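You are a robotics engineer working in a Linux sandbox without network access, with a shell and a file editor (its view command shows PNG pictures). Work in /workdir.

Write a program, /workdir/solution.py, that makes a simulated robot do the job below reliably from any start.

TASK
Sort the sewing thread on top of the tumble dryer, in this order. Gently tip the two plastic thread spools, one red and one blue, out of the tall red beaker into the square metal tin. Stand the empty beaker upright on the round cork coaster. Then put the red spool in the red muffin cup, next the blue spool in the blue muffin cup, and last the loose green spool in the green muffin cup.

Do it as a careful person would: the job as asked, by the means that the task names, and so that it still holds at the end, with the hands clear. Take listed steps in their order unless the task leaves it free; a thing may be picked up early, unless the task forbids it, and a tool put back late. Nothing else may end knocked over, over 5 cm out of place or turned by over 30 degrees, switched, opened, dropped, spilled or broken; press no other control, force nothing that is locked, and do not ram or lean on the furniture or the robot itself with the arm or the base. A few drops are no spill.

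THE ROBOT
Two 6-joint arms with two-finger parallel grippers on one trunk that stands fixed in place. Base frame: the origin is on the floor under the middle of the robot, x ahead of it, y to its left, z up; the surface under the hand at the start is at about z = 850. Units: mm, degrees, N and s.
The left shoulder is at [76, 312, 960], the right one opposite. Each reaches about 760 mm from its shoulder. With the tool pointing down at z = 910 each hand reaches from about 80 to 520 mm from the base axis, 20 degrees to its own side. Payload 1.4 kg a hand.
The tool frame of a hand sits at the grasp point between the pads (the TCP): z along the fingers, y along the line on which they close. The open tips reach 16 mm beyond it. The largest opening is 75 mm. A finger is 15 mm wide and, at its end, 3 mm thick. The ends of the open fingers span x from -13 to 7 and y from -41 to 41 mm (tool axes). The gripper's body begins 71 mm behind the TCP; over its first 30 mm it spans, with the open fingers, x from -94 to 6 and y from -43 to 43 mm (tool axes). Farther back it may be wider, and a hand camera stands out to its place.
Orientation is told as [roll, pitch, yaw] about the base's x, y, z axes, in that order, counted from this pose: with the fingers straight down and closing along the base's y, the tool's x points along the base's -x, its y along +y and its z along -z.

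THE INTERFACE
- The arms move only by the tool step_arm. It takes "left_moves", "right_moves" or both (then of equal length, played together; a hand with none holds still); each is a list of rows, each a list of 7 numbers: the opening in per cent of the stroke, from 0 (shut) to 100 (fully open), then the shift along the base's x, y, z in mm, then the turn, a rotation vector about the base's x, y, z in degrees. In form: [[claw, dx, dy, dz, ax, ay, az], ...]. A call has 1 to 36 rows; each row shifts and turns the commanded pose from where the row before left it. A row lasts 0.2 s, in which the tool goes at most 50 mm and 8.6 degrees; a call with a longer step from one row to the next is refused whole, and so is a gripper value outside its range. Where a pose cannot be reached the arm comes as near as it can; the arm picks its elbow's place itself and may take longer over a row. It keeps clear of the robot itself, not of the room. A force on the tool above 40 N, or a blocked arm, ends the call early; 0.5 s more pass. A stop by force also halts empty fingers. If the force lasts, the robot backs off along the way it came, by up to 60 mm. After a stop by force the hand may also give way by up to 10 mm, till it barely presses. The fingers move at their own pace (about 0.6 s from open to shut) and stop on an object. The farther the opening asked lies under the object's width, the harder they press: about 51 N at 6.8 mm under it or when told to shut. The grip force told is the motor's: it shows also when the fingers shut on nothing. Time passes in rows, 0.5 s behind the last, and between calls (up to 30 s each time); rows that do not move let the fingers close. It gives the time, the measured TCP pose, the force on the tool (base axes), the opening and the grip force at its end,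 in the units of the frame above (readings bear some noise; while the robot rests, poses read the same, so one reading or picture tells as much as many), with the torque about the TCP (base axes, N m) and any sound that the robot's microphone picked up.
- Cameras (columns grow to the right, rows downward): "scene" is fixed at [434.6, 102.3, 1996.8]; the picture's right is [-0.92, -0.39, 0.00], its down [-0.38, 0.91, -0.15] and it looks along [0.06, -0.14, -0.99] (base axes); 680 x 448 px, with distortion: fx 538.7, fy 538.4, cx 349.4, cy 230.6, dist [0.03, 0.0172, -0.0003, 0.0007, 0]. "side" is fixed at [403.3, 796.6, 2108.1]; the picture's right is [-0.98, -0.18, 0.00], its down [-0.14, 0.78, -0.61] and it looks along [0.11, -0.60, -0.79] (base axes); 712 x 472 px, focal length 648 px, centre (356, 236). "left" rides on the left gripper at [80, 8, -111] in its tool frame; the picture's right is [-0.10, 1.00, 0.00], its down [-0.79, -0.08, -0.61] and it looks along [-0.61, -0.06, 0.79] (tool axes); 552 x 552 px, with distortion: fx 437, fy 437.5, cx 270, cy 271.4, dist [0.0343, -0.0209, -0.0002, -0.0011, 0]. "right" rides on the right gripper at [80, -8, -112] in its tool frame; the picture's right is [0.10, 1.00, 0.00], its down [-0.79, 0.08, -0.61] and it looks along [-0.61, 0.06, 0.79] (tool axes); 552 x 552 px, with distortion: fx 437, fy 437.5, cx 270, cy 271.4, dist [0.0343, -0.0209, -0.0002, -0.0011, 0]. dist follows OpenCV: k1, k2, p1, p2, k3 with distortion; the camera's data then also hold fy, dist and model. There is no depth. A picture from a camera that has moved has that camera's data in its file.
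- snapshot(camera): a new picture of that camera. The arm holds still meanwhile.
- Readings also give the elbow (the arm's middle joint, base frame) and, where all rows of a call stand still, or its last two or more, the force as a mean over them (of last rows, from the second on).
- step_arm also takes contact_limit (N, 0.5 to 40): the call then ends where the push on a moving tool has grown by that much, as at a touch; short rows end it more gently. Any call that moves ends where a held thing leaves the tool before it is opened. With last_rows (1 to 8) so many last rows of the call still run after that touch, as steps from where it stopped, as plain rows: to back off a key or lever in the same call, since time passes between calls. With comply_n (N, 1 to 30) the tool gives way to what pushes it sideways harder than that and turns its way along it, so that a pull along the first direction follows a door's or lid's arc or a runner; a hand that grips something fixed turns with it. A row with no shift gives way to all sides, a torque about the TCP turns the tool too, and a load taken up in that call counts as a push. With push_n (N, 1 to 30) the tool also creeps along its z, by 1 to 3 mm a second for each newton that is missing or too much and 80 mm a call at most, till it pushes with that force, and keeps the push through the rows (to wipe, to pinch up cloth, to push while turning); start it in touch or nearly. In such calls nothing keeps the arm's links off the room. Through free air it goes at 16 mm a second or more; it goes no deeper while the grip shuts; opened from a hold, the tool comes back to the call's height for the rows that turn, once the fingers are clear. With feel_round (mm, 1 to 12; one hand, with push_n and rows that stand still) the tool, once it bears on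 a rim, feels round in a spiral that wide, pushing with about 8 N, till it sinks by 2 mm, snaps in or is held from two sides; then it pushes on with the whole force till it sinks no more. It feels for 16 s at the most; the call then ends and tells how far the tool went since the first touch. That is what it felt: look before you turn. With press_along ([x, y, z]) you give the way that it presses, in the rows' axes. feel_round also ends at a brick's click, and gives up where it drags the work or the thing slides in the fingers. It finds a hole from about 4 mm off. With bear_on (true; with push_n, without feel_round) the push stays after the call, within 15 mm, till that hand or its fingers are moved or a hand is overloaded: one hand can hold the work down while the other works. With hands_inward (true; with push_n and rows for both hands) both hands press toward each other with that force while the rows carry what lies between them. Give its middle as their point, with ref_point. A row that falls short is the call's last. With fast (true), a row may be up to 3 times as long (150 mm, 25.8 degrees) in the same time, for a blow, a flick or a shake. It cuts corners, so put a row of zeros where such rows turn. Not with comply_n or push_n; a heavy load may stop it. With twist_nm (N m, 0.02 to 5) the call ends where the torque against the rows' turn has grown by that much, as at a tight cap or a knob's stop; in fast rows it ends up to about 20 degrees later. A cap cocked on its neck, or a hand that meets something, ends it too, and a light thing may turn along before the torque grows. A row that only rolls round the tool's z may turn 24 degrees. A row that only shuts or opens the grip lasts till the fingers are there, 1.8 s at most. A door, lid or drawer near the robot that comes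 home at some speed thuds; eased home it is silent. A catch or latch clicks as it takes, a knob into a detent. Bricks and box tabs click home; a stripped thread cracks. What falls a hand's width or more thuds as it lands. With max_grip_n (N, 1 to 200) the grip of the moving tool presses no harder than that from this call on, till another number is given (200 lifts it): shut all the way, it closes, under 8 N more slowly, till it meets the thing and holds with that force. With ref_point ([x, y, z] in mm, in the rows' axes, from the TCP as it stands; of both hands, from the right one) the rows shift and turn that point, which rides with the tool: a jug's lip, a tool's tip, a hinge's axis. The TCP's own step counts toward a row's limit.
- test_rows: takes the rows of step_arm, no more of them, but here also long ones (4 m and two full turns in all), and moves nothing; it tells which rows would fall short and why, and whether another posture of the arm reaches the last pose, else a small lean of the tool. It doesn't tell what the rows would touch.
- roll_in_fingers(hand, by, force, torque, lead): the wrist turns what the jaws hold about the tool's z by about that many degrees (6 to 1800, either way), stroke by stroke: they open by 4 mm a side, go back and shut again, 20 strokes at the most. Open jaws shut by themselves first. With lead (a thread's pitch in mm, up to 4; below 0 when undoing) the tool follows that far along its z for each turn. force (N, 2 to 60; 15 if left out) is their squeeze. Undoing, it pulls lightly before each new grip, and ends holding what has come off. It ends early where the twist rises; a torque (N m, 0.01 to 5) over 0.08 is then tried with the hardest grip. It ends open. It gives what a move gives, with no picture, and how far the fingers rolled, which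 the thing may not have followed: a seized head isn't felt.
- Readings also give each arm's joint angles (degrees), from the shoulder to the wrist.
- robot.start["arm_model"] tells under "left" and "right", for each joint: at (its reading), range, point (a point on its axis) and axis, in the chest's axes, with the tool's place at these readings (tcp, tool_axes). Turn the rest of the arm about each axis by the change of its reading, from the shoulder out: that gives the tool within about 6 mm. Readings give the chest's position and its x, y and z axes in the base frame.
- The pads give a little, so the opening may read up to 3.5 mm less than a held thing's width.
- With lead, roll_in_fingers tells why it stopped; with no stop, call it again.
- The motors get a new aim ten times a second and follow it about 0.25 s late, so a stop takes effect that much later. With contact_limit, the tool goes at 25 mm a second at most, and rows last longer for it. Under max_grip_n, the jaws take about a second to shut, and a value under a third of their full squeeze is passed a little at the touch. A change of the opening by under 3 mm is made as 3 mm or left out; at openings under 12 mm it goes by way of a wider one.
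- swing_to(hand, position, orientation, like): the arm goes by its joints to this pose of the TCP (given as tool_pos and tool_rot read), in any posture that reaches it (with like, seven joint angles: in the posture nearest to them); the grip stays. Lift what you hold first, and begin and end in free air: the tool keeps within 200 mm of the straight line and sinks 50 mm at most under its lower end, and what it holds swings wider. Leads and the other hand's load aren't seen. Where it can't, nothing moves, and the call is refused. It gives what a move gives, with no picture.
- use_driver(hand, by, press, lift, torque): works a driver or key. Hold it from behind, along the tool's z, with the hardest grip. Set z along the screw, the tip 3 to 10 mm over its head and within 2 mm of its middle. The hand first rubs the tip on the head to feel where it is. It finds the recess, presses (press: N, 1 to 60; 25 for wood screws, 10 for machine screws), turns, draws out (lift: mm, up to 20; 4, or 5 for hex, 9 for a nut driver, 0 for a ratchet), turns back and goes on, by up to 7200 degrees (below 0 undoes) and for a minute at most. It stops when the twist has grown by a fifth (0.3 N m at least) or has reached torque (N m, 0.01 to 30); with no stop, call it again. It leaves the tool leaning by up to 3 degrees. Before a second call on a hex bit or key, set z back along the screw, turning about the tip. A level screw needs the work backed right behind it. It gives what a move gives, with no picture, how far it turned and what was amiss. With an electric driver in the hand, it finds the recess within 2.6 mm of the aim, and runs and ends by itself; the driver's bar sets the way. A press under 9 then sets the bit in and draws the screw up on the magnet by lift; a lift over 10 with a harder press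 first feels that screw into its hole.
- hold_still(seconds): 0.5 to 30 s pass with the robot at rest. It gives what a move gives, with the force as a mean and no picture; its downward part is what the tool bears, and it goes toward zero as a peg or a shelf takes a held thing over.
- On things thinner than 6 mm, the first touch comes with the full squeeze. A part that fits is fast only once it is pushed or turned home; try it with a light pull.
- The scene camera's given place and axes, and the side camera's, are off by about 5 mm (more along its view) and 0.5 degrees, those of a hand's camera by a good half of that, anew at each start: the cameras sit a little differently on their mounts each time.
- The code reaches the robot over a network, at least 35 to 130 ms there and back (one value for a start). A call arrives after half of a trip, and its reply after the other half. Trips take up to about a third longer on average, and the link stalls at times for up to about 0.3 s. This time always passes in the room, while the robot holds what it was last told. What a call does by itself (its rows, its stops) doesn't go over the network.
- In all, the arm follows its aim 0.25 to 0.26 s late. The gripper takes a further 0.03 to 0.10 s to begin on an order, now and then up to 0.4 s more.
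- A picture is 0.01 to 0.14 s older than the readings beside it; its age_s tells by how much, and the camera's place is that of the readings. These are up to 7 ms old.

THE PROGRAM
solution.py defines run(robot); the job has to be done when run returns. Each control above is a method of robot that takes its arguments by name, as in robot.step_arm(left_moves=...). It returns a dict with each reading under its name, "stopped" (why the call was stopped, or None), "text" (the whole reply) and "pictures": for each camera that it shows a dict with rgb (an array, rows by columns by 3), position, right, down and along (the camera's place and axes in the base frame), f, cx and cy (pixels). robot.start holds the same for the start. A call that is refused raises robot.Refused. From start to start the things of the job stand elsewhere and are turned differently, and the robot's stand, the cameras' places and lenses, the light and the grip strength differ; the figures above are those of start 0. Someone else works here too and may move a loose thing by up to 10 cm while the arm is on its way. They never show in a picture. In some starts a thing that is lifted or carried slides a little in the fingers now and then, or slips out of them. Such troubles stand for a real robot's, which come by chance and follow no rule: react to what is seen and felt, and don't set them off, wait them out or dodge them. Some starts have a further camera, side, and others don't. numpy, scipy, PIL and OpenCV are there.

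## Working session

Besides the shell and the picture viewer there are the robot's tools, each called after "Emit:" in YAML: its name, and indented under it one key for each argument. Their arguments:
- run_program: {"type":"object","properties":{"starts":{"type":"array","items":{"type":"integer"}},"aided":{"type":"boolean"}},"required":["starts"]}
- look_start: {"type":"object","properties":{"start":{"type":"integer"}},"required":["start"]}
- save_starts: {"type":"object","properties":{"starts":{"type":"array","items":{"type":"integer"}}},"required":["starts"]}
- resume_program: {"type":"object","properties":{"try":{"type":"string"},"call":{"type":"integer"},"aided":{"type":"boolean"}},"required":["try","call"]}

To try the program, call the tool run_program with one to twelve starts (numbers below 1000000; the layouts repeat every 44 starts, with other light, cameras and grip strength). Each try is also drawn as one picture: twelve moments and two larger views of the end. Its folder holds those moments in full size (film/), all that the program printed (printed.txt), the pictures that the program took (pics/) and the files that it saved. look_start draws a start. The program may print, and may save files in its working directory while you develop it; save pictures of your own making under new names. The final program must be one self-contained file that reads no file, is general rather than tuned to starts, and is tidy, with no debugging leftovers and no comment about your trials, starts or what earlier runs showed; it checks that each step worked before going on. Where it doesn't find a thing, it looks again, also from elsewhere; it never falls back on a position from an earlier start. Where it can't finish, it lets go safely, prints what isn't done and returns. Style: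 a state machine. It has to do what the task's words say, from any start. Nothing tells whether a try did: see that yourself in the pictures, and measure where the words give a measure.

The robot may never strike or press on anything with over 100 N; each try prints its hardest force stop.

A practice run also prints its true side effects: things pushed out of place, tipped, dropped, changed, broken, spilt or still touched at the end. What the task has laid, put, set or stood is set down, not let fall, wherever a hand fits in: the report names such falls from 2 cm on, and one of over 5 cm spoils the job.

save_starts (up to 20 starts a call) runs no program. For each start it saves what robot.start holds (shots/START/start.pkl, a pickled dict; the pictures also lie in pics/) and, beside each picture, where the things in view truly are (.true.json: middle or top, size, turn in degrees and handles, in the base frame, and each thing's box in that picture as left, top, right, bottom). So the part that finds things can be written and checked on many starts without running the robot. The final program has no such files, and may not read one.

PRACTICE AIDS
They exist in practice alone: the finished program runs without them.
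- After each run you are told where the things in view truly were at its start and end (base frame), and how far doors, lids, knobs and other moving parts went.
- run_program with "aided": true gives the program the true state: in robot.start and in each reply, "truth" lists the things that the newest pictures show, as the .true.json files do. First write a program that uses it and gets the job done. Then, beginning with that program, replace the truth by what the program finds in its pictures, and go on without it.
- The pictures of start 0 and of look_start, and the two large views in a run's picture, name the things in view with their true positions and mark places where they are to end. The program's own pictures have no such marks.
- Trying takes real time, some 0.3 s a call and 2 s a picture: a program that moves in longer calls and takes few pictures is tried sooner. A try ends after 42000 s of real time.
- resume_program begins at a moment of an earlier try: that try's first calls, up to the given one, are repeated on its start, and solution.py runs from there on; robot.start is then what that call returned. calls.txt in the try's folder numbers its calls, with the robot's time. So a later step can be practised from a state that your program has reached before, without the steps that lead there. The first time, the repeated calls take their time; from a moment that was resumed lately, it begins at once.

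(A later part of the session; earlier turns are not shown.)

```bash
cd /workdir && cat src/p4*.py
```

```text
# ----------------------------------------------------------------------------------------------
# The scene: one estimate of the things' places, the cameras' errors and the arms' errors
# ----------------------------------------------------------------------------------------------

COLOURS = ("red", "blue", "green")
WORK_MIDDLE, WORK_RADIUS = np.array([600.0, 0.0]), 440.0
SEARCH_STEP = {"beaker": 6.0, "cup": 4.0, "coaster": 5.0, "tin": 10.0, "spool": 3.0}
GOOD_MATCH = {"beaker": 0.5, "cup": 0.55, "coaster": 0.5, "tin": 0.35, "spool": 0.5}
JOINT_PLAY = np.array([1.0, 1.0, 1.0, 0.3, 0.3, 0.3])
CUBE = np.array(grid([-1, 1], [-1, 1], [-1, 1]), float).T
Sighting = namedtuple("Sighting", "trace place rest")


class Belief:
    """A Gaussian estimate made of named blocks of numbers."""

    def __init__(self):
        self.mean, self.covariance, self.blocks = np.zeros(0), np.zeros((0, 0)), {}

    def __getitem__(self, name):
        return self.mean[self.blocks[name]]

    def sigma(self, name):
        return np.sqrt(np.diag(self.covariance))[self.blocks[name]]

    def reset(self, name, sigma, value=0.0):
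        if name not in self.blocks:
            self.blocks[name] = len(self.mean) + np.arange(len(sigma))
            self.mean = np.pad(self.mean, (0, len(sigma)))
            self.covariance = np.pad(self.covariance, (0, len(sigma)))
        self.loosen(name, sigma, keep=0.0)
        self.mean[self.blocks[name]] = value

    def loosen(self, name, sigma, keep=1.0):
        """Scales a block by keep and adds doubt to it."""
        block = self.blocks[name]
        self.mean[block] *= keep
        self.covariance[block] *= keep
        self.covariance[:, block] *= keep
        self.covariance[block, block] += np.square(sigma)

    def weigh(self, names, residuals, adopt):
        """Misfit of a measurement that depends on the named blocks; adopts it if asked to."""
        used = np.concatenate([self.blocks[name] for name in names])
        splits = np.cumsum([len(self.blocks[name]) for name in names])[:-1]
        prior = self.covariance[np.ix_(used, used)]
        information = np.linalg.inv(prior)
        state, posterior, misfit = robust_fit(
            lambda states: residuals(dict(zip(names, np.split(states, splits, -1)))), self.mean[used], information)
        if adopt:
            gain = self.covariance[:, used] @ information
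            self.mean += gain @ (state - self.mean[used])
            self.covariance += gain @ (posterior - prior) @ gain.T
        return misfit


class Scene:
    """What is known of the things and of where the hands and cameras truly are."""

    def __init__(self, start):
        self.belief = Belief()
        self.tin = Thing("tin", "tin", "dark")
        self.beaker = Thing("beaker", "beaker", "red")
        self.coaster = Thing("coaster", "coaster", "cork")
        self.cups = {colour: Thing(colour + " cup", "cup", colour) for colour in COLOURS}
        self.spools = {colour: Thing(colour + " spool", "spool", colour) for colour in COLOURS}
        self.things = [self.beaker, *self.cups.values(), self.coaster, self.tin, *self.spools.values()]
        self.spools["red"].sought = self.spools["blue"].sought = False
        self.mounts, self.last_joints, self.mount_known = {}, {}, set()
        self.counter_edge = -np.inf
        for name, shot in start["pictures"].items():
            if name in SIDE:
                self.mounts[name] = inverse(read_pose(start, name)) @ Picture(shot).told_pose
                self.last_joints[name] = read_joints(start, name)
                self.belief.reset((name, "mount"), [1.8, 1.8, 3.0, 0.25, 0.25, 0.25])
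                self.belief.reset((name, "joints"), [0.7, 0.7, 0.7, 2.5, 2.5, 2.5])
                self.belief.reset((name, "foot"), [6.0, 6.0, 6.0])
                self.belief.reset((name, "play"), JOINT_PLAY)
            else:
                self.belief.reset((name, "mount"), [4.0, 4.0, 8.0, 0.4, 0.4, 0.4])

    def pose(self, thing):
        return thing.pose_at(self.belief[thing.name])

    def spot(self, thing):
        return self.belief[thing.name][:2]

    def put(self, thing, place, rest=None, doubt=40.0):
        """Starts a thing's estimate anew at a place (x, y, yaw)."""
        thing.rest = thing.rest if rest is None else rest
        thing.located = True
        turned = thing is self.tin or thing.kind == "spool" and thing.lying
        self.belief.reset(thing.name, [doubt, doubt, 20.0 if turned else 0.01], place)

    def tool(self, hand, joints, state=None):
        """True pose of the tool at the given joint readings."""
        state = state or self.belief
        return shift(state[hand, "foot"]) @ tool_pose(hand, joints + state[hand, "joints"]) @ nudge(state[hand, "play"])

    def joints(self, hand, pose):
        """Joint readings at which the tool is truly at the poses, and whether they can be had."""
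        state = self.belief
        joints, spare = solve_joints(hand, shift(-state[hand, "foot"]) @ pose @ inverse(nudge(state[hand, "play"])))
        joints = joints - state[hand, "joints"]
        return joints, (spare > 0) & (joints > JOINT_LOW).all(-1) & (joints < JOINT_HIGH).all(-1)

    def camera(self, name, picture, state=None):
        state = state or self.belief
        pose = picture.told_pose
        if name in SIDE:
            pose = self.tool(name, self.last_joints[name], state) @ self.mounts[name]
        return pose @ nudge(state[name, "mount"])

    def eye(self, hand):
        """Pose of a hand's camera in its tool frame."""
        return self.mounts[hand] @ nudge(self.belief[hand, "mount"])

    def in_tin(self, spot):
        return self.tin.located and beyond_tin_wall(moved(inverse(self.pose(self.tin)), np.r_[spot, TOP][None]))[0] < 0

    def update(self, name, picture, arms):
        """Takes in a picture; returns the things that it shows."""
        if name in SIDE:
            self.follow_hand(name, picture, arms[name])
        view = inverse(self.camera(name, picture))
        hidden = self.robot_mask(name, picture, view, arms)
        held = [arm.held for arm in arms.values()]
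        sightings = {}
        for thing in self.things:
            if thing.sought and thing not in held:
                clear = ~(hidden | self.thing_mask(picture, view, thing))
                sighting = self.sight(name, picture, picture.evidence[thing.colour] * clear, view, thing)
                if sighting:
                    sightings[thing] = sighting
        seen = self.absorb(name, picture, sightings)
        for thing in {self.beaker, self.coaster}.intersection(seen):
            self.counter_edge = max(self.counter_edge, self.spot(thing)[1] + COASTER_RADIUS + 5)
        return seen

    def follow_hand(self, hand, picture, arm):
        """Notes the arm's posture at a picture, and sets the camera's mount by the open fingers."""
        joints = solve_joints(hand, picture.told_pose @ inverse(self.mounts[hand]))[0]
        keep = 0.9 * np.exp(-norm(joints - self.last_joints[hand]) / 30.0)
        self.belief.loosen((hand, "play"), JOINT_PLAY * np.sqrt(1 - keep**2), keep)
        self.last_joints[hand] = joints
        if hand in self.mount_known or arm.gap < STROKE - 1:
            return
        points, directions = finger_outline()

        def outline(pose):
            ahead = picture.pixels(moved(pose, points + 0.1 * directions)) - picture.pixels(moved(pose, points))
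            return points, unit(ahead[:, ::-1] * [-1, 1])

        trace = picture.trace(picture.evidence["dark"], outline, inverse(self.eye(hand)),
                              [6, 6, 6, 0.3, 0.3, 0.3], 24, dark=True)
        if trace and trace.share > 0.7:
            self.belief.weigh([(hand, "mount")], lambda state: 2 * trace.weight * picture.misses(
                inverse(self.mounts[hand] @ nudge(state[hand, "mount"])), trace), adopt=True)
            self.mount_known.add(hand)

    def review_hold(self, hand, picture, arm):
        """Corrects, by the hand's picture, how a held beaker or spool sits in the fingers."""
        view = inverse(self.eye(hand))
        clear = ~picture.cover([moved(view, part) for part in hand_solids(arm.gap)], 4)
        for reach in (6.0, 14.0):
            trace = picture.trace(picture.evidence[arm.held.colour] * clear, lambda at: picture.silhouette(arm.held.kind, at),
                                  view @ arm.hold, [reach] * 6, 3.5 * reach)
            if trace and trace.support > 0.7 and len(trace.points) >= 15:
                arm.hold = inverse(view) @ trace.pose
                return True
        return False

    def robot_mask(self, name, picture, view, arms):
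        """The part of a picture that the arms and what they hold cover."""
        solids = []
        for hand, arm in arms.items():
            tool = view @ self.tool(hand, self.last_joints[hand] if hand == name else arm.joints)
            solids += [moved(tool, part) for part in hand_solids(arm.gap)]
            if arm.held:
                solids.append(moved(tool @ arm.hold, 1.1 * np.vstack(PARTS[arm.held.kind])))
            if hand != name:
                knots = [origin(frame) for frame in arm_frames(hand, arm.joints)[:4]]
                solids += [moved(view, np.vstack([a + 45 * CUBE, b + 45 * CUBE])) for a, b in zip(knots, knots[1:])]
                solids += [moved(tool, ball[:3] + ball[3] * CUBE) for ball in BODY_BALLS]
        return picture.cover(solids, 6 if name in SIDE else 4)

    def thing_mask(self, picture, view, thing):
        """The part of a picture in which other things hide a thing or could be taken for it."""
        eye = origin(inverse(view))
        solids = []
        for other in self.things:
            if other is thing or not other.located or other is self.coaster:
                continue
            pose = self.pose(other)
            if other is self.tin:
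                for wall in pose @ turn(2, [0, 90, 180, 270]):
                    beyond = moved(inverse(wall), np.array([eye, origin(self.pose(thing)) if thing.located else eye]))
                    if (beyond[0, 0] - TIN_HALF) * (beyond[1, 0] - TIN_HALF) < 0:
                        face = np.array(grid([TIN_HALF], np.linspace(-TIN_HALF, TIN_HALF, 21), [0.0, TIN_HEIGHT])).T
                        solids.append(moved(view @ wall, face))
            elif other.colour == thing.colour and other.kind == "spool":
                continue
            elif (other.colour == thing.colour or not thing.located and thing.kind == "spool" and other.kind != "spool"
                  or thing.located and norm(self.spot(other) - eye[:2]) < norm(self.spot(thing) - eye[:2])):
                solids.append(moved(view @ pose, np.vstack(PARTS[other.kind])))
        return picture.cover(solids, 2)

    def search(self, picture, evidence, view, thing, centre, radius):
        """The best score of a thing's silhouette around a spot, with that place and rest."""
        step = min(SEARCH_STEP[thing.kind], radius / 3)
        offsets = np.arange(-radius, radius + 1, step)
        spots = np.array(grid(offsets, offsets)).T
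        spots = centre + spots[norm(spots) <= radius + 1]
        if thing is not self.tin:
            middle = moved(view, np.c_[spots, np.full(len(spots), TOP + np.ptp(SKETCH[thing.kind][:, 2]) / 2.5)])
            spots = spots[in_front(middle) & (sample(evidence, picture.pixels(middle)[:, None])[:, 0] > 0.3)]
            spots = spots[::1 + len(spots) // 3000]
        attitudes = [(thing.rest, np.arange(0.0, 90.0, 0.6 * step) if thing is self.tin else [0.0])]
        if thing.kind == "spool":
            attitudes = [(spool_rest(False, TOP), [0.0]), (spool_rest(True, TOP), np.arange(0.0, 180.0, 15.0))]
        results = []
        for rest, yaws in attitudes if len(spots) else []:
            scores = np.array([picture.match(evidence, thing.kind, view @ shift(*spots.T, 0.0) @ turn(2, yaw) @ rest)
                               for yaw in yaws])
            row, column = np.unravel_index(scores.argmax(), scores.shape)
            results.append((scores[row, column], np.r_[spots[column], yaws[row]], rest))
        return sorted(results, key=lambda result: -result[0])

    def sight(self, name, picture, evidence, view, thing):
        """A thing's outline in a picture, sought where it was and else all around."""
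        unsure = name in SIDE and self.belief.sigma((name, "joints"))[3] > 2.0
        options = []

        def consider(place, rest, reach, as_before):
            pose = view @ shift(*place[:2], 0.0) @ turn(2, place[2]) @ rest
            size = picture.focal[0] / max(norm(origin(pose)), 120.0)
            sway = 8.0 if thing.kind == "spool" else 3.0 if unsure or not as_before else 1.0
            trace = picture.trace(evidence, lambda at: picture.silhouette(thing.kind, at), pose,
                                  [1.5 * reach] * 3 + [sway] * 3, max(4.0, reach * size), thing is self.tin)
            if trace and trace.support > 0.55:
                trust = (1.0 if name in SIDE else 0.4) * (0.4 if thing is self.tin else 1.0)
                merit = trace.support + trace.share + as_before * (0.15 if size > 1.6 else 0.6)
                options.append((merit, Sighting(trace._replace(weight=trust * trace.weight), place, rest)))

        regions = [(WORK_MIDDLE, WORK_RADIUS)]
        if thing.located:
            regions = [(self.spot(thing), 60.0 if unsure else 24.0), (self.spot(thing), 130.0)]
            if not unsure and self.belief.sigma(thing.name)[:2].max() < 8:
                consider(self.belief[thing.name], thing.rest, 5.0, True)
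        if not (options and options[0][1].trace.support > 0.75 and thing.kind != "spool"):
            for centre, radius in regions:
                for score, place, rest in self.search(picture, evidence, view, thing, centre, radius):
                    if score > GOOD_MATCH[thing.kind]:
                        consider(place, rest, SEARCH_STEP[thing.kind], False)
                if any(sighting.trace.support > 0.7 for _, sighting in options):
                    break
        if not options:
            return None
        sighting = max(options, key=lambda option: option[0])[1]
        if not thing.located:
            self.put(thing, sighting.place, sighting.rest)
        return sighting

    def absorb(self, name, picture, sightings):
        """Adopts the outlines of one picture; a clear one that contradicts the rest has been moved."""
        parts = ("mount", "joints", "foot", "play") if name in SIDE else ("mount",)

        def weigh(things, adopt=False):
            def residuals(state):
                view = inverse(self.camera(name, picture, state))
                return np.hstack([sightings[thing].trace.weight * picture.misses(
                    view @ thing.pose_at(state[thing.name]), sightings[thing].trace) for thing in things])
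            blocks = [(name, part) for part in parts] + [thing.name for thing in things]
            return self.belief.weigh(blocks, residuals, adopt) if things else 0.0

        for thing, (_, place, rest) in sightings.items():
            period = 90.0 if thing is self.tin else 180.0
            turned = (place[2] - self.belief[thing.name][2] + period / 2) % period - period / 2
            if abs(tilt(rest) - tilt(thing.rest)) > 45 or abs(turned) > 20:
                self.put(thing, place, rest)
            else:
                self.belief.mean[self.belief.blocks[thing.name][2]] = place[2] - turned
                self.belief.loosen(thing.name, [1.0, 1.0, 3.0] if thing.kind == "spool" else [0.3, 0.3, 0.1])
        steady, odd = list(sightings), []
        while weigh(steady) > 20 + 7 * len(steady):
            odd.append(min(steady, key=lambda thing: weigh([other for other in steady if other is not thing])))
            steady.remove(odd[-1])
        for thing in odd:
            trace, place, rest = sightings[thing]
            far = norm(place[:2] - self.spot(thing)) > 20
            if trace.support > (0.65 if far else 0.8) and trace.share > (0.3 if far else 0.5):
                self.put(thing, place, rest)
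                if weigh(steady + [thing]) < weigh(steady) + 30:
                    steady.append(thing)
        weigh(steady, adopt=True)
        return steady
```

```bash
cd /workdir && cat src/p5*.py src/p6*.py
```

```text
# ----------------------------------------------------------------------------------------------
# Moving an arm with soft joints
# ----------------------------------------------------------------------------------------------

# A pace is the greatest step of a row, in mm and in degrees.
BRISK, STEADY, GENTLE = (36.0, 7.0), (20.0, 5.0), (7.0, 2.5)
USUAL_TRAIL = np.array([0.22, 0.58, 0.48, 0.38, 0.33, 0.32])


class Setback(Exception):
    """A step did not go as planned, and the state machine has to take stock."""


def dense(knots, spacing=0.6):
    """Joint angles along a path that is straight in the joints between the knots."""
    return along(knots, spacing)


class Arm:
    """Drives one arm along joint paths, leading each joint by as much as it trails its command."""

    def __init__(self, robot, scene, hand):
        self.robot, self.scene, self.hand = robot, scene, hand
        self.command = read_pose(robot.start, hand)
        self.lead = np.zeros(6)
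        self.trail = {1: USUAL_TRAIL.copy(), -1: -USUAL_TRAIL}
        self.held, self.hold = None, None
        self.note(robot.start)
        self.claw = min(100.0, 100.0 * self.gap / STROKE)

    def note(self, reply):
        self.joints = read_joints(reply, self.hand)
        self.gap = float(reply[self.hand + "_finger_gap"])

    @property
    def pose(self):
        return self.scene.tool(self.hand, self.joints)

    def balls(self, gap=None, touch=0.0):
        """The hand and what it holds, which may sink into other things by touch."""
        balls = hand_balls(self.gap if gap is None else gap)
        return np.vstack([balls, held_balls(self.held.kind, self.hold, -touch)]) if self.held else balls

    def send(self, poses, **options):
        """Commands the poses, one to a row; raises Setback if the robot stops short."""
        for first in range(0, len(poses), 36):
            batch = [self.command, *poses[first:first + 36]]
            rows = [[self.claw, *step_between(a, b).tolist()] for a, b in zip(batch, batch[1:])]
            reply = self.robot.step_arm(**{self.hand + "_moves": rows}, **options)
            self.note(reply)
            self.command = batch[-1]
            trouble = reply.get("stopped") or next((key for key in reply if "out of reach" in key), None)
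            if trouble:
                self.command, self.lead = read_pose(reply, self.hand), np.zeros(6)
                raise Setback(f"the {self.hand} arm stopped: {trouble}")

    def follow(self, knots, pace=BRISK, free=True, **options):
        """Eases along a path of joint angles; in free air it learns how far the joints trail."""
        start = self.joints
        path = dense([start, *knots])
        poses = tool_pose(self.hand, path)
        turns = Rotation.from_matrix(poses[1:, :3, :3] @ np.swapaxes(poses[:-1, :3, :3], 1, 2)).magnitude()
        effort = np.maximum(norm(np.diff(origin(poses), axis=0)) / pace[0], np.degrees(turns) / pace[1])
        done = np.r_[0.0, np.cumsum(effort + 1e-9)]
        speed = np.minimum(np.arange(1, int(done[-1]) + 4), 3.0)
        speed = np.minimum(speed, speed[::-1])
        speed = np.insert(speed, len(speed) // 2, [speed.max()] * int(speed.sum() < speed.max() * done[-1]))
        stops = np.cumsum(speed) / speed.sum() * done[-1]
        aims = np.stack([np.interp(stops, done, angles) for angles in path.T], -1)
        anchor, way, commands = start.copy(), np.zeros(6), []
        for i, joints in enumerate(aims):
            ahead = aims[min(i + 1, len(aims) - 1)] - anchor
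            going = np.abs(ahead) > 0.05
            way, anchor = np.where(going, np.sign(ahead), way), np.where(going, joints, anchor)
            lead = np.select([way > 0, way < 0], [self.trail[1], self.trail[-1]], self.lead)
            commands.append(joints + lead)
        self.send(self.bridged(tool_pose(self.hand, np.array(commands))), **options)
        self.lead = commands[-1] - self.joints
        if free:
            surprise = np.clip(self.lead - lead, -1.0, 1.0)
            for direction, trail in self.trail.items():
                trail += surprise * np.select([way == direction, way == -direction], [1.0, 0.4], 0.0)
                np.clip(trail, -2.5, 2.5, out=trail)

    def bridged(self, poses):
        """The poses, with more between any two that lie too far apart for one row."""
        result = [self.command]
        for pose in poses:
            start = result[-1]
            step = step_between(start, pose)
            count = int(max(norm(step[:3]) / 48.0, norm(step[3:]) / 8.3)) + 1
            for share in np.arange(1, count + 1) / count:
                between = nudge(step * share)
                between[:3, :3], between[:3, 3] = between[:3, :3] @ start[:3, :3], origin(between) + origin(start)
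                result.append(between)
        return result[1:]

    def settle(self, joints, within=1.0):
        """Corrects the arm until its tool is within some mm of where the joint angles put it."""
        for _ in range(4):
            miss = step_between(tool_pose(self.hand, self.joints), tool_pose(self.hand, joints))
            if norm(miss[:3]) < within and norm(miss[3:]) < within:
                break
            self.follow([joints], GENTLE)

    def open(self, gap=STROKE):
        self.claw = min(100.0, 100.0 * gap / STROKE)
        self.send([self.command] * 3)

    def close(self, force):
        self.claw = 0.0
        self.send([self.command] * 7, max_grip_n=force)


# ----------------------------------------------------------------------------------------------
# Planning: clear paths, viewpoints, grips, the pour and places to set things down
# ----------------------------------------------------------------------------------------------

AMPLE = 30.0
COUNTER_HEIGHT = 66.0
RUN_OUT, SLIDING_TILT = 35.0, 112.0
RAISE = np.array([0.0, -1.0, 0.0, 1.0, 0.0, 0.0])
Move = namedtuple("Move", "index pose joints entry room merit")


class Planner:
    """Chooses among many candidate poses by reach, clearance and merit."""

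    def __init__(self, scene):
        self.scene = scene

    def room_at(self, points, radii, skip=()):
        """Distance of balls from the top, the counter beside it and the things, up to AMPLE."""
        height = points[..., 2] - TOP
        counter = outside(self.scene.counter_edge - points[..., 1], height - COUNTER_HEIGHT)
        room = np.minimum(np.minimum(4 * (height - radii), counter - radii), AMPLE)
        radii = np.broadcast_to(radii, room.shape)
        for thing in self.scene.things:
            if thing.located and thing not in skip:
                pose = self.scene.pose(thing)
                corners = moved(pose, SKETCH[thing.kind])
                gaps = np.maximum(corners.min(0) - points, points - corners.max(0))
                near = np.maximum(np.maximum(gaps[..., 0], gaps[..., 1]), gaps[..., 2]) < room + radii
                distance = distance_to(thing.kind, moved(inverse(pose), points[near])) - radii[near]
                room[near] = np.minimum(room[near], distance)
        return room

    def room(self, arm, joints, balls, skip=()):
        """Least clearance of the hand, its load and the forearm at each set of joint angles."""
        hand = moved(self.scene.tool(arm.hand, joints), balls[:, :3])
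        _, elbow, forearm, wrist, _ = map(origin, arm_frames(arm.hand, joints))
        links = np.stack([(elbow + forearm) / 2, (elbow + 3 * forearm) / 4, forearm, wrist], -2)
        radii = np.r_[balls[:, 3], np.full(4, 48.0)]
        return self.room_at(np.concatenate([hand, links], -2), radii, [*skip, arm.held]).min(-1)

    def route(self, arm, goal, gap=None):
        """The shortest clear path to a goal among those that rise first and sink last, or None."""
        balls = arm.balls(gap)

        def raised(joints):
            """The joints raised by each of some amounts for which the way up is clear, with the room there."""
            least = min(self.room(arm, joints[None], balls)[0] - 2.0, 6.0)
            found = []
            for lift in (0, 4, 8, 13, 20, 30, 42):
                higher = np.clip(joints + lift * RAISE, np.minimum(JOINT_LOW, joints), np.maximum(JOINT_HIGH, joints))
                room = self.room(arm, dense([found[-1][1] if found else joints, higher], 1.0), balls)
                if room.min() < least:
                    break
                found.append((lift, higher, room[-1] - 1.0))
            return found

        pairs = [(up, down) for up in raised(arm.joints) for down in raised(goal)]
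        for (_, a, room_a), (_, b, room_b) in sorted(pairs, key=lambda pair: pair[0][0] + pair[1][0]):
            path = dense([a, b], 1.2)
            tool = origin(tool_pose(arm.hand, path))
            need = np.minimum(room_a + 0.25 * norm(tool - tool[0]), room_b + 0.25 * norm(tool - tool[-1]))
            if (self.room(arm, path, balls) >= np.minimum(need, 20.0)).all():
                return [a, b, goal]
        return None

    def way_out(self, arm, offsets, skip=()):
        """Joint angles at the first of some offsets of the tool to which the way is as clear as any."""
        joints, possible = self.scene.joints(arm.hand, shift(np.array(offsets)) @ arm.pose)
        goals = [*joints[possible], arm.joints + 6 * RAISE]
        rooms = [self.room(arm, dense([arm.joints, goal], 0.5), arm.balls(), skip).clip(None, 5.0) for goal in goals]
        scores = [room.min() + room[len(room) // 3:].min() - 0.3 * rank for rank, room in enumerate(rooms)]
        return goals[np.argmax(scores)]

    def moves(self, arm, poses, merit, balls, need, entries=None, skip=(), enough=10.0):
        """Yields the poses that can be had, best first, each with a clear way in from one of the entries."""
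        joints, reachable = self.scene.joints(arm.hand, poses)
        cramped = ramp(np.minimum(joints - JOINT_LOW, JOINT_HIGH - joints), 6.0, 0.0).sum(-1)
        lined_up = ramp(norm(norm(poses[:, :3, :3] - arm.pose[:3, :3])), 0.14, 0.07)
        merit = merit - 1.5 * cramped - 0.015 * norm(joints - arm.joints) + 3.0 * lined_up
        order = np.flatnonzero(reachable)
        order = order[np.argsort(-merit[order])]
        waiting = []
        for first in range(0, len(order), 500):
            batch = order[first:first + 500]
            room = self.room(arm, joints[batch], balls, skip)
            waiting += [(merit[i] + min(r, enough), i, r) for i, r in zip(batch, room) if r >= need]
            waiting.sort()
            rivals = merit[order[first + 500]] + enough if first + 500 < len(order) else -np.inf
            while waiting and waiting[-1][0] >= rivals:
                worth, index, clearance = waiting.pop()
                for offset in entries(poses[index]) if entries else [np.zeros(3)]:
                    entry, possible = self.scene.joints(arm.hand, shift(offset) @ poses[index])
                    way = dense([entry, joints[index]], 0.5)
                    if possible and self.room(arm, way, balls, skip).min() >= min(clearance - 0.5, need + 2):
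                        yield Move(index, poses[index], joints[index], entry, clearance, worth)
                        break

    def viewpoints(self, arm, target, distance, avoid=()):
        """Places from which the hand's camera has a target in the free upper half of its picture."""
        heading, pitch, roll, away = grid(np.arange(-45, 46, 15), np.arange(40, 91, 8), [-35, 0, 35],
                                          distance * np.array([0.85, 1.0, 1.2, 1.5, 1.9]))
        eye = self.scene.eye(arm.hand)
        turned = aim(bearing(arm.hand, target) + heading, pitch, roll)
        sight = moved(turned, eye[:3, :3].T[2:] - 0.22 * eye[:3, :3].T[1:2])[:, 0]
        cameras = target - unit(sight) * away[:, None]
        poses = shift(cameras - origin(turned @ eye)) @ turned
        rays = target + unit(-sight)[:, None] * np.arange(30.0, 170.0, 5.0)[:, None]
        others = [thing for thing in self.scene.things if thing.located and norm(self.scene.spot(thing) - target[:2]) < 10
                  and thing is not self.scene.tin]
        steep = np.degrees(np.arcsin(-unit(sight)[:, 2]))
        merit = (0.25 * np.minimum(steep, 55) - 12 * np.abs(np.log(away / distance)) - 0.02 * np.abs(roll)
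                 + 0.6 * np.minimum(self.room_at(rays, 0.0, others).min(-1), 18))
        for earlier in avoid:
            merit -= 20 * ramp(norm(cameras - earlier), 130.0, 30.0)
        return self.moves(arm, poses, merit, arm.balls(), 25.0)

    def beaker_grips(self, arm):
        """Side grips on the beaker's lower half, as level as the camera beneath the hand allows."""
        foot = origin(self.scene.pose(self.scene.beaker))
        heading, pitch, height = grid(np.arange(-45, 46, 5), [22, 24, 26, 29], [52, 56, 60, 64])
        poses = shift(foot + height[:, None] * UP) @ aim(bearing(arm.hand, foot) + heading, pitch)
        palm = distance_to("beaker", moved(shift(-foot) @ poses, PALM)).min(-1)
        merit = 2 * np.minimum(palm, 5.0) - 0.4 * pitch - 0.25 * height - 0.05 * np.abs(heading)
        return self.moves(arm, poses, merit, hand_balls(STROKE), 3.0, skip=[self.scene.beaker], enough=16.0,
                          entries=lambda pose: [-62 * unit(pose[:3, 2] * [1, 1, k]) for k in (0.5, 1.0)])

    def beaker_stands(self, arm, foot):
        """Poses that stand the held beaker upright with its foot at a point."""
        ahead = moved(inverse(arm.hold), np.array([[0.0, 0.0, 0.0], [0.0, 0.0, 1.0]]))
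        facing = np.degrees(np.arctan2(*(ahead[1] - ahead[0])[1::-1]))
        heading = np.arange(-60.0, 61.0, 5.0)
        poses = shift(foot) @ turn(2, bearing(arm.hand, foot) + heading - facing) @ inverse(arm.hold)
        return self.moves(arm, poses, -0.05 * np.abs(heading), arm.balls(touch=12.0), 0.0, enough=16.0,
                          entries=lambda pose: [25 * UP, 25 * UP - 15 * pose[:3, 2]])

    def relief(self, skip, margin):
        """Heights of everything on the top, grown by a margin, in cells of 2 mm."""
        x, y = np.meshgrid(np.arange(0.0, 1200.0, 2.0), np.arange(-700.0, 700.0, 2.0), indexing="ij")
        heights = np.where(y > self.scene.counter_edge - margin, COUNTER_HEIGHT, 0.0)
        for thing in self.scene.things:
            if thing.located and thing is not skip:
                pose = self.scene.pose(thing)
                corners = moved(pose, SKETCH[thing.kind])
                if thing is self.scene.tin:
                    covered = np.abs(beyond_tin_wall(moved(inverse(pose), np.stack([x, y, 0 * x], -1)))) < margin
                else:
                    covered = np.hypot(x - pose[0, 3], y - pose[1, 3]) < norm(corners[:, :2] - pose[:2, 3]).max() + margin
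                heights = np.maximum(heights, covered * (corners[:, 2].max() - TOP))
        return TOP + heights + margin

    def pours(self, arm, tilts, landing):
        """Yields joint paths that roll the held beaker through the tilts over the tin, its lip low."""
        relief, balls = self.relief(arm.held, 7.0), arm.balls()
        big = balls[balls[:, 3] > 0]
        points = np.vstack([balls[::2, :3], (big[:, None, :3] + 0.7 * big[:, None, 3:] * CUBE).reshape(-1, 3)])

        def lowered(turned, lip, spot):
            """Tool poses with the lip over the spot and as low as there is room for, and the lip's height."""
            poses = shift(spot - np.einsum("...ij,...j->...i", turned[..., :3, :3], lip)) @ turned
            placed = moved(poses, points)
            cells = ((placed[..., :2] + [1.0, 701.0]) / 2).astype(int).clip(0, np.array(relief.shape) - 1)
            rise = (relief[cells[..., 0], cells[..., 1]] - placed[..., 2]).max(-1)
            return shift(rise[..., None] * UP) @ poses, rise

        heading, pitch, way = grid(bearing(arm.hand, landing) + np.arange(-80, 81, 8), np.arange(-5, 41, 5), [-1, 1])
        rolls = np.arange(0.0, 181.0, 2.0)
        reached = np.maximum.accumulate(tilt(aim(0.0, pitch[:, None], way[:, None] * rolls) @ arm.hold), 1)
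        rolls = way[:, None] * np.array([np.interp(tilts, row, rolls) for row in reached])
        turned = aim(heading[:, None], pitch[:, None], rolls)[reached[:, -1] > tilts[-1]]
        beaker = turned[:, -1] @ arm.hold
        lips = moved(arm.hold, BEAKER_HEIGHT * UP - BEAKER_MOUTH * unit(beaker[:, 2, :3] * [1, 1, 0]))
        which, across, down = grid(np.arange(len(turned)), np.arange(-45, 46, 15), np.arange(-45, 46, 15))
        lands = np.c_[landing[0] + across, landing[1] + down, np.full(len(which), TOP)]
        spots = lands - RUN_OUT * unit(beaker[which, :3, 2] * [1, 1, 0])
        tin = inverse(self.scene.pose(self.scene.tin))
        inside = -np.maximum(beyond_tin_wall(moved(tin, lands)), beyond_tin_wall(moved(tin, spots)))
        poses, last = lowered(turned[which, -1], lips[which], spots)
        sliding = np.searchsorted(tilts, SLIDING_TILT)
        early = lowered(turned[which, sliding], lips[which], spots)[1]
        joints, reachable = self.scene.joints(arm.hand, poses)
        merit = (-0.4 * np.maximum(early, last) - 0.1 * last - 0.12 * np.hypot(across, down) - 30 * ramp(inside, 60, 30)
                 - 0.03 * np.abs(joints[:, 4] - 90))
        for i in np.argsort(-merit)[reachable[np.argsort(-merit)]][:300]:
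            poses, rise = lowered(turned[which[i]], lips[which[i]], spots[i])
            spare = np.maximum.accumulate((rise + 15 * ramp(tilts, 100, 60))[::-1])[::-1] - rise
            joints, reachable = self.scene.joints(arm.hand, shift(spare[:, None] * UP) @ poses)
            if reachable.all():
                yield joints

    def spool_grips(self, arm, spool, end_on):
        """Yields grips on a spool, across its waist or on its ends, each with its opening."""
        pose = self.scene.pose(spool)
        yaw = self.scene.belief[spool.name][2]
        if not spool.lying:
            heading, pitch, lean, slide, side = grid(bearing(arm.hand, origin(pose)) + np.arange(-90, 91, 10),
                                                     np.arange(34, 101, 6), [0], [0, 5, 10], [0])
            merit = -0.04 * np.abs(pitch - 50) - 0.1 * np.abs(slide - 5)
        elif end_on:
            heading, pitch, lean, slide, side = grid(yaw + np.array([90, 270]), np.arange(40, 121, 5), [-6, 0, 6],
                                                     [0], [-2, 0, 2])
            merit = -0.02 * np.abs(pitch - 65) - 0.2 * np.abs(lean) - 0.3 * np.abs(side)
        else:
            skew, half, pitch, lean, slide, side = grid([-14, 0, 14], [0, 180], np.arange(40, 111, 5), [-22, -11, 0, 11, 22],
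                                                        [-7, 0, 7], [-4, 0, 4])
            heading = yaw + half + skew
            merit = (-0.02 * np.abs(pitch - 65) - 0.12 * np.abs(lean) - 0.12 * np.abs(skew) - 0.2 * np.abs(slide)
                     - 0.2 * np.abs(side))
        turned = turn(2, heading) @ turn(0, lean) @ aim(0.0, pitch)
        poses = shift(origin(pose) + slide[:, None] * pose[:3, 2]) @ turned @ shift(0.0, side, -6.0)
        width = 2 * (SPOOL_HALF if end_on else SPOOL_FLANGE)
        for gap in (width + 17.0, width + 9.0):
            tips = moved(poses, np.vstack(fingers(gap)))[..., 2].min(-1)
            floor = moved(pose, SKETCH["spool"])[:, 2].min()
            rise = np.maximum(floor + 2.5 - tips, 0.0)
            for move in self.moves(arm, shift(rise[:, None] * UP) @ poses, merit - 0.3 * rise, hand_balls(gap), 2.0,
                                   entries=steep_entries(45.0), enough=6.0):
                yield move, gap

    def cup_drops(self, arm, cup, hold, gap):
        """Poses that hold a spool just above a cup's floor, with room to open the fingers to the gap."""
        floor = origin(self.scene.pose(cup)) + CUP_FLOOR * UP
        heading, pitch, roll = grid(bearing(arm.hand, floor) + np.arange(-45, 46, 15), np.arange(6, 91, 6),
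                                    np.arange(-75, 76, 15))
        turned = aim(heading, pitch, roll)
        skin = moved(turned @ hold, SKIN["spool"])
        middle = origin(turned @ hold)
        low = np.average(skin, 1, np.broadcast_to(np.exp(-skin[..., 2:] / 12), skin.shape))
        anchor = np.c_[(middle + low)[:, :2] / 2, skin[..., 2].min(-1)]
        which, height = grid(np.arange(len(turned)), [3, 6, 10, 14, 19, 25, 32])
        poses = shift(floor + height[:, None] * UP - anchor[which]) @ turned[which]
        fall = poses[:, 2, 3] + middle[which, 2] - floor[2] - SPOOL_FLANGE
        slant = np.minimum(tilt(turned @ hold), 180 - tilt(turned @ hold))
        fall -= (SPOOL_HALF - SPOOL_FLANGE) * ramp(slant, 30, 15)[which]
        merit = -0.35 * fall - 0.8 * np.maximum(fall - 15, 0) - 0.02 * np.abs(roll[which])
        balls = np.vstack([hand_balls(gap), held_balls("spool", hold, -1.5)])
        return self.moves(arm, poses, merit, balls, 2.5, entries=steep_entries(35.0), enough=6.0)


def steep_entries(length):
    """Ways in from straight above, else from farther and farther back along the fingers."""
    return lambda pose: [length * unit(UP - back * pose[:3, 2]) for back in (0.0, 0.4, 1.2)]
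```

```bash
cd /workdir && cat src/p7*.py dev/hooks.py dev/ex3.py dev/build.sh dev/lib.py dev/t4.py dev/common.py
```

```text
# ----------------------------------------------------------------------------------------------
# The job
# ----------------------------------------------------------------------------------------------

BEAKER_GRIP_N, SPOOL_GRIP_N = 25.0, 15.0


class Job:
    """The state machine. Each state is a method that does one step and returns the next state."""

    def __init__(self, robot):
        self.robot = robot
        self.scene = Scene(robot.start)
        self.planner = Planner(self.scene)
        self.arms = {hand: Arm(robot, self.scene, hand) for hand in SIDE}
        self.left, self.right = self.arms["left"], self.arms["right"]
        self.fixed_cameras = [name for name in robot.start["pictures"] if name not in SIDE]

    # Looking and moving ------------------------------------------------------------------------

    def look(self, camera):
        picture = Picture(self.robot.snapshot(camera=camera)["pictures"][camera])
        arm = self.arms.get(camera)
        if arm and arm.held and arm.held.kind != "tin":
            self.scene.review_hold(camera, picture, arm)
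        return self.scene.update(camera, picture, self.arms)

    def travel(self, arm, joints, gap=None):
        """Goes by a clear route, if there is one, and sets an empty hand's opening on the way."""
        route = self.planner.route(arm, joints, max(arm.gap, gap or 0.0))
        if route is None:
            return False
        if gap:
            arm.claw = 100.0 * gap / STROKE
        arm.follow(route, STEADY if arm.held else BRISK)
        return True

    def park(self, arm, turned=25.0):
        side = SIDE[arm.hand]
        home = solve_joints(arm.hand, shift(285.0, 300.0 * side, TOP + 200.0) @ aim(-turned * side, 66.0))[0]
        if not self.travel(arm, home, None if arm.held else STROKE):
            arm.follow([np.clip(arm.joints + 20 * RAISE, JOINT_LOW, JOINT_HIGH), home], STEADY)

    def inspect(self, arm, target, distance, avoid=()):
        """Looks at a point with a hand's camera; returns the things seen."""
        for move in islice(self.planner.viewpoints(arm, target, distance, avoid), 10):
            if self.travel(arm, move.joints):
                return self.look(arm.hand)
        return []

    def line_up(self, arm, things, plan):
        """Goes to the entry of the best move that plan() yields, till a look from there confirms it."""
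        looked = False
        for _ in range(5):
            for move, gap in islice(plan(), 10):
                miss = step_between(tool_pose(arm.hand, arm.joints), tool_pose(arm.hand, move.entry))
                if looked and norm(miss[:3]) < 14 and norm(miss[3:]) < 5:
                    if gap and abs(gap - arm.gap) > 3:
                        arm.open(gap)
                    return move
                if self.travel(arm, move.entry, gap):
                    break
            else:
                raise Setback(f"no way to reach the {things[0].name}")
            arm.settle(move.entry, 2.5)
            self.look(arm.hand)
            looked = True
        raise Setback(f"the {things[0].name} keeps moving")

    def go_in(self, arm, move):
        arm.settle(move.entry, 2.0)
        halfway = (move.entry + move.joints) / 2
        arm.follow([halfway], GENTLE)
        arm.settle(halfway, 1.0)
        arm.follow([move.joints], GENTLE)
        arm.settle(move.joints, 1.2)

    def grip(self, arm, thing, force, widths):
        """Shuts the fingers, and takes the thing as held if they stop within the range of widths."""
        arm.close(force)
        if not widths[0] < arm.gap < widths[1]:
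            raise Setback(f"the fingers missed the {thing.name}")
        arm.held, arm.hold = thing, inverse(arm.pose) @ self.scene.pose(thing)

    def release(self, arm, gap):
        arm.held = None
        arm.open(gap)

    # States ------------------------------------------------------------------------------------

    def survey(self):
        for name in self.fixed_cameras:
            self.scene.update(name, Picture(self.robot.start["pictures"][name]), self.arms)
        for hand, arm in self.arms.items():
            self.scene.follow_hand(hand, Picture(self.robot.start["pictures"][hand]), arm)
            pose = read_pose(self.robot.start, hand)
            rises = np.linspace(0.0, max(TOP + 150.0 - pose[2, 3], 0.0), 6)[1:]
            arm.follow(solve_joints(hand, shift(rises[:, None] * UP) @ pose)[0], STEADY)
            self.park(arm)
        for name in [*self.fixed_cameras, *SIDE]:
            self.look(name)
        return self.take_beaker

    def take_beaker(self):
        arm, beaker = self.left, self.scene.beaker
        self.inspect(arm, origin(self.scene.pose(beaker)) + 40 * UP, 300.0)
        move = self.line_up(arm, [beaker], lambda: ((move, STROKE) for move in self.planner.beaker_grips(arm)))
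        self.go_in(arm, move)
        self.grip(arm, beaker, BEAKER_GRIP_N, (58.0, 73.5))
        arm.follow([self.planner.way_out(arm, [30 * UP, 30 * UP - 15 * arm.pose[:3, 2]])], GENTLE)
        self.look(arm.hand)
        return self.pour

    def stand_beaker(self):
        arm, beaker, coaster = self.left, self.scene.beaker, self.scene.coaster

        def plan():
            foot = np.r_[self.scene.spot(coaster), TOP + COASTER_HEIGHT]
            return ((move, None) for move in self.planner.beaker_stands(arm, foot))

        move = self.line_up(arm, [coaster], plan)
        self.go_in(arm, move)
        arm.follow([self.scene.joints(arm.hand, shift(-2.0 * UP) @ move.pose)[0]], GENTLE, free=False)
        self.scene.put(beaker, [*origin(arm.pose @ arm.hold)[:2], 0.0], shift(0.0, 0.0, TOP + COASTER_HEIGHT), 4.0)
        self.release(arm, STROKE)
        back = [-65 * unit(arm.pose[:3, 2] * [1, 1, k]) for k in (0.5, 1.0)]
        arm.follow([self.planner.way_out(arm, back, [beaker])], GENTLE)
        self.look(arm.hand)
        self.park(arm)
        return None

    def run(self):
        state = self.survey
        while state:
            state = state()


def run(robot):
    Job(robot).run()


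# ---- development hooks ----
import pickle, time, copy, traceback
np.set_printoptions(suppress=True, precision=1, linewidth=200)
LOG = []
LINES = []
def say(*a):
    LINES.append(' '.join(str(x) for x in a))
class Recorder:
    def __init__(s, robot):
        s.r = robot; s.start = robot.start; s.Refused = robot.Refused; s.n = 0; s.truth = robot.start.get('truth'); s.last = robot.start
    def __getattr__(s, name):
        def call(**kw):
            r = getattr(s.r, name)(**kw); s.n += 1
            if r.get('truth') is not None: s.truth = r['truth']
            if 'time_s' in r: s.last = r
            LOG.append(('call', s.n, name, kw, r))
            snd = [l for l in r.get('text', '').split('\n') if 'sound' in l.lower() or 'heard' in l.lower()]
            if snd or r.get('stopped'): say('  #%d' % s.n, 'STOP' if r.get('stopped') else '', r.get('stopped') or '', *snd)
            return r
        return call
def true_things(T, name):
    T = T['things'] if isinstance(T, dict) else T or []
    return [t for t in T if name in t['name']]
class Frozen: pass
def freeze(arms):
    out = {}
    for h, a in arms.items():
        f = Frozen(); f.joints, f.gap, f.held, f.hold, f.hand = a.joints, a.gap, a.held, a.hold, h; out[h] = f.__dict__
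    return out
def state_of(sc, arms):
    return dict(belief=copy.deepcopy(sc.belief.__dict__), things={t.name: dict(t.__dict__) for t in sc.things},
                other=copy.deepcopy({k: getattr(sc, k) for k in ('mounts', 'last_joints', 'mount_known', 'counter_edge')}),
                arms={h: dict(joints=a.joints, gap=a.gap, held=a.held.name if a.held else None, hold=a.hold) for h, a in arms.items()})
_look = Job.look
def look(self, camera):
    st = state_of(self.scene, self.arms); arm = self.arms.get(camera)
    if arm: pre, hold = arm.pose, arm.hold
    before = {t: self.scene.spot(t).copy() for t in self.scene.things if t.located}
    seen = _look(self, camera)
    LOG.append(('look', self.robot.n, camera, st, state_of(self.scene, self.arms), [t.name for t in seen]))
    d = lambda t: '%s%s' % (t.name.replace(' ', '_'), ('+new' if t not in before else '+%.0f' % norm(self.scene.spot(t) - before[t]) if norm(self.scene.spot(t) - before[t]) > 2.5 else '') + ('(L)' if t.kind == 'spool' and t.lying else ''))
    say('  #%d look %s:' % (self.robot.n, camera), *map(d, seen), ('jump %s' % step_between(pre, arm.pose)) if arm else '',
        ('hold %s' % step_between(hold, arm.hold)) if arm and arm.held else '')
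    return seen
Job.look = look
_settle = Arm.settle
def settle(self, joints, within=1.0):
    n = self.robot.n; a = step_between(tool_pose(self.hand, joints), tool_pose(self.hand, self.joints)); _settle(self, joints, within)
    say('  #%d settle' % self.robot.n, self.robot.n - n, a[:3], '->', step_between(tool_pose(self.hand, joints), tool_pose(self.hand, self.joints)))
Arm.settle = settle
_close = Arm.close
def close(self, force):
    _close(self, force); say('  #%d close gap %.1f force %s' % (self.robot.n, self.gap, self.robot.last[self.hand + '_finger_force']))
Arm.close = close
_line_up = Job.line_up
def line_up(self, arm, *a, **k):
    m = _line_up(self, arm, *a, **k); say('  #%d move' % self.robot.n, origin(m.pose), 'pitch %.0f' % (tilt(m.pose) - 90), 'q', m.joints.round(), 'room %.1f merit %.1f' % (m.room, m.merit)); return m
Job.line_up = line_up
def run(robot):
    t0 = time.time(); rec = Recorder(robot)
    try:
        job = Job(rec); job.run()
    except Exception:
        say(traceback.format_exc()); print(LINES[-1][-600:])
    finally:
        say('calls', rec.n, 'robot time', rec.last.get('time_s'), 'real %.0f' % (time.time() - t0), 'cpu %.0f' % time.process_time())
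        open('dev.txt', 'w').write('\n'.join(LINES) + '\n'); print(LINES[-1])
        pickle.dump((robot.start, LOG), open('log.pkl', 'wb'))
def pour(self):
    arm, sc = self.left, self.scene
    tilts = np.arange(40, 133, 4.)
    path = next(self.planner.pours(arm, tilts, sc.spot(sc.tin)))
    assert self.travel(arm, path[0])
    def report():
        self.look('scene')
        B = arm.pose @ arm.hold; lip = moved(B, ring(40, 130, 36)); lip = lip[lip[:, 2].argmin()]
        say('tilt %.1f' % tilt(B), 'lip', lip, [(t['centre'], t['tilt']) for t in true_things(self.robot.truth, 'spool') if t['centre'][1] > -150], [(t['centre'], t['tilt']) for t in true_things(self.robot.truth, 'beaker')])
    arm.follow(path[:15], (12, 4)); report()
    for i in range(15, len(path)):
        arm.follow([path[i]], (7, 1.5)); report()
    say('flow', unit((arm.pose @ arm.hold)[:2, 2]) * 10, 'tin', sc.belief['tin'])
    self.robot.hold_still(seconds=3); report()
    up = self.planner.way_out(arm, [60 * UP, 60 * UP - 20 * arm.pose[:3, 2]]); arm.follow([up], GENTLE)
    for c in ('red', 'blue'): sc.spools[c].sought = True
    report(); self.look('right')
    self.travel(arm, path[0]); report()
    return self.stand_beaker
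Job.pour = pour
#!/bin/bash
# build.sh final | dev [extra files]
cd /workdir
if [ "$1" = final ]; then cat src/p*.py > solution.py; else shift; cat src/p*.py dev/hooks.py $(for f in "$@"; do echo dev/$f; done) > solution.py; fi
python3 -m py_compile solution.py && wc -l solution.py
from common import *
import time
for f in sorted(glob.glob('/workdir/src/p*.py')): exec(compile(open(f).read(),f,'exec'))
np.set_printoptions(suppress=True,precision=1,linewidth=200)
class FakeArm:
    def __init__(s,r,h): s.joints=read_joints(r,h); s.gap=r[h+'_finger_gap']; s.held=None
def errs(sc,T,seen=None):
    o=[]; off=np.median([sc.spot(t)-T[t.name.replace(' ','_')][:2] for t in sc.things if t.located and t.name.replace(' ','_') in T],0)
    for t in sc.things:
        k=t.name.replace(' ','_')
        if k not in T:
            if t.located: o.append(f'{k}:FALSE{sc.spot(t)}')
            continue
        if not t.located: o.append(k+':NONE'); continue
        e=norm(sc.spot(t)-T[k][:2]-off); s=f'{e:.0f}'
        if t is sc.tin: s+='/%.0f'%((sc.belief['tin'][2]-T['tin_yaw']+45)%90-45)
        if t.kind=='spool' and t.lying: s+='L'
        o.append((k+':BAD' if e>8 else '')+s+('' if seen is None or t in seen else '-'))
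    return ' '.join(o)
def draw(sc,c,pic,sightings=None,label=''):
    im=np.ascontiguousarray((255*(pic.rgb[:,:,::-1]/255)**.7).astype(np.uint8)); view=inverse(sc.camera(c,pic))
    for t in sc.things:
        if t.located:
            P=view@sc.pose(t); X,_=pic.silhouette(t.kind,P)
            for u in pic.pixels(moved(P,X)): cv2.circle(im,tuple(np.clip(u,-9,999).round().astype(int).tolist()),1,(255,0,255),-1)
    for t,s in (sightings or {}).items():
        for u in s[0].pixels: cv2.circle(im,tuple(u.round().astype(int).tolist()),1,(0,255,0),-1)
        cv2.putText(im,'%.2f'%s[0].support,tuple(s[0].pixels.mean(0).astype(int).tolist()),0,.45,(0,255,255),1)
    cv2.putText(im,label,(4,16),0,.55,(0,255,255),2)
    return cv2.resize(im,(552,552)) if im.shape[0]!=552 else im
def sheet(ims,n=4,f='/workdir/dev/z.png',k=1.0):
    ims=list(ims)
    while len(ims)%n: ims.append(ims[0]*0)
    im=np.vstack([np.hstack(ims[i:i+n]) for i in range(0,len(ims),n)]); cv2.imwrite(f,cv2.resize(im,None,fx=k,fy=k,interpolation=cv2.INTER_AREA))
LAST={}
_ab=Scene.absorb
def _absorb(self,name,picture,sightings): LAST['s']=dict(sightings); return _ab(self,name,picture,sightings)
Scene.absorb=_absorb
from lib import *
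import sys
class R: pass
def world(s):
    r=R(); r.start=load(s); T=truth(s); sc=Scene(r.start)
    for t in sc.things:
        k=t.name.replace(' ','_')
        if k in T: sc.put(t,[*T[k][:2],T['tin_yaw'] if t is sc.tin else 0],spool_rest(False,TOP) if t.kind=='spool' else None,1.0)
    sc.counter_edge=max(T['beaker'][1],T['coaster'][1])+50
    arms={h:Arm(r,sc,h) for h in SIDE}
    for h,a in arms.items(): a.joints=solve_joints(h,shift(270,300*SIDE[h],1050)@aim(-25*SIDE[h],65))[0]
    return sc,arms,Planner(sc)
if __name__=='__main__':
  for s in STARTS:
    sc,arms,pl=world(s); a=arms['left']; t0=time.time(); o=f'{s} D={norm(sc.spot(sc.tin)-arm_foot("left")[:2]):.0f}'
    if s==0: print(a.joints)
    m=next(pl.beaker_grips(a),None)
    if m is None: print(s,'nogrip'); continue
    o+=' grip z%.0f p%.0f room %.0f route %s'%(m.pose[2,3]-850,tilt(m.pose)-90,m.room,pl.route(a,m.entry) is not None)
    a.held=sc.beaker; a.hold=inverse(m.pose)@sc.pose(sc.beaker); a.gap=68; a.joints=m.joints
    for T in (120,132):
        p=next(pl.pours(a,np.arange(40,T+1,4.),sc.spot(sc.tin)),None)
        if p is None: o+=' | none'; continue
        B=sc.tool('left',p)@a.hold; lip=moved(B,ring(40,130,36)); low=lip[np.arange(len(p)),lip[...,2].argmin(1)]
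        o+=' | q5 %.0f q6 %.0f lip %s off %.0f'%(p[-1,4],p[-1,5],np.interp([100,110,T],tilt(B),low[:,2]-850).round(),norm(low[-1,:2]+35*unit(B[-1,:2,2])-sc.spot(sc.tin)))
    m=next(pl.beaker_stands(a,np.r_[sc.spot(sc.coaster),855]),None); o+=' | stand '+('%.0f'%m.room if m else 'none')
    print(o,'%.1fs'%(time.time()-t0),flush=True)
import pickle, json, glob, os, numpy as np, cv2
STARTS=[s for s in sorted(int(x) for x in os.listdir('/workdir/shots')) if os.path.exists(f'/workdir/shots/{s}/start.pkl')]
def load(s): return pickle.load(open(f'/workdir/shots/{s}/start.pkl','rb'))
def truth(s):
    th={}
    for f in glob.glob(f'/workdir/shots/{s}/pics/*.true.json'):
        for t in json.load(open(f))['things']:
            th[(t['name'],tuple(t['centre']))]=t
    g=lambda n:[t for (m,c),t in sorted(th.items()) if m==n]
    o={}
    o['beaker']=g('plastic beaker')[0]['centre']; o['coaster']=g('coaster')[0]['centre']; o['tin']=g('square cake tin')[0]['centre']; o['tin_yaw']=g('square cake tin')[0]['yaw']
    for n,t in zip(('red','blue','green'),g('silicone muffin cup')): o[n+'_cup']=t['centre']
    o['green_spool']=[t for t in g('thread spool') if t['centre'][1]<0][0]['centre']
    if g('tumble dryer program dial'): o['dial']=g('tumble dryer program dial')[0]['centre'][:2]
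    elif g('linen napkin'): o['dial']=(np.array(g('linen napkin')[0]['centre'][:2])-[185,536]).tolist()
    return o
def proj(p,X):
    X=np.asarray(X,float); R=np.array([p['right'],p['down'],p['along']]); c=(X-p['position'])@R.T
    x,y=c[...,0]/c[...,2],c[...,1]/c[...,2]
    k1,k2,p1,p2,k3=p.get('dist',np.zeros(5)); r2=x*x+y*y; k=1+k1*r2+k2*r2*r2+k3*r2**3
    return np.stack([p['f']*(x*k+2*p1*x*y+p2*(r2+2*x*x))+p['cx'],p.get('fy',p['f'])*(y*k+p1*(r2+2*y*y)+2*p2*x*y)+p['cy']],-1)
def ortho(p,z,x0,x1,y0,y1,res=1.0):
    xs=np.arange(x1,x0,-res); ys=np.arange(y1,y0,-res)
    X=np.stack([*np.meshgrid(xs,ys,indexing='ij'),np.full((len(xs),len(ys)),z)],-1)
    uv=proj(p,X).astype(np.float32)
    return cv2.remap(np.ascontiguousarray(p['rgb'][:,:,::-1]),uv[...,0],uv[...,1],cv2.INTER_LINEAR)
```

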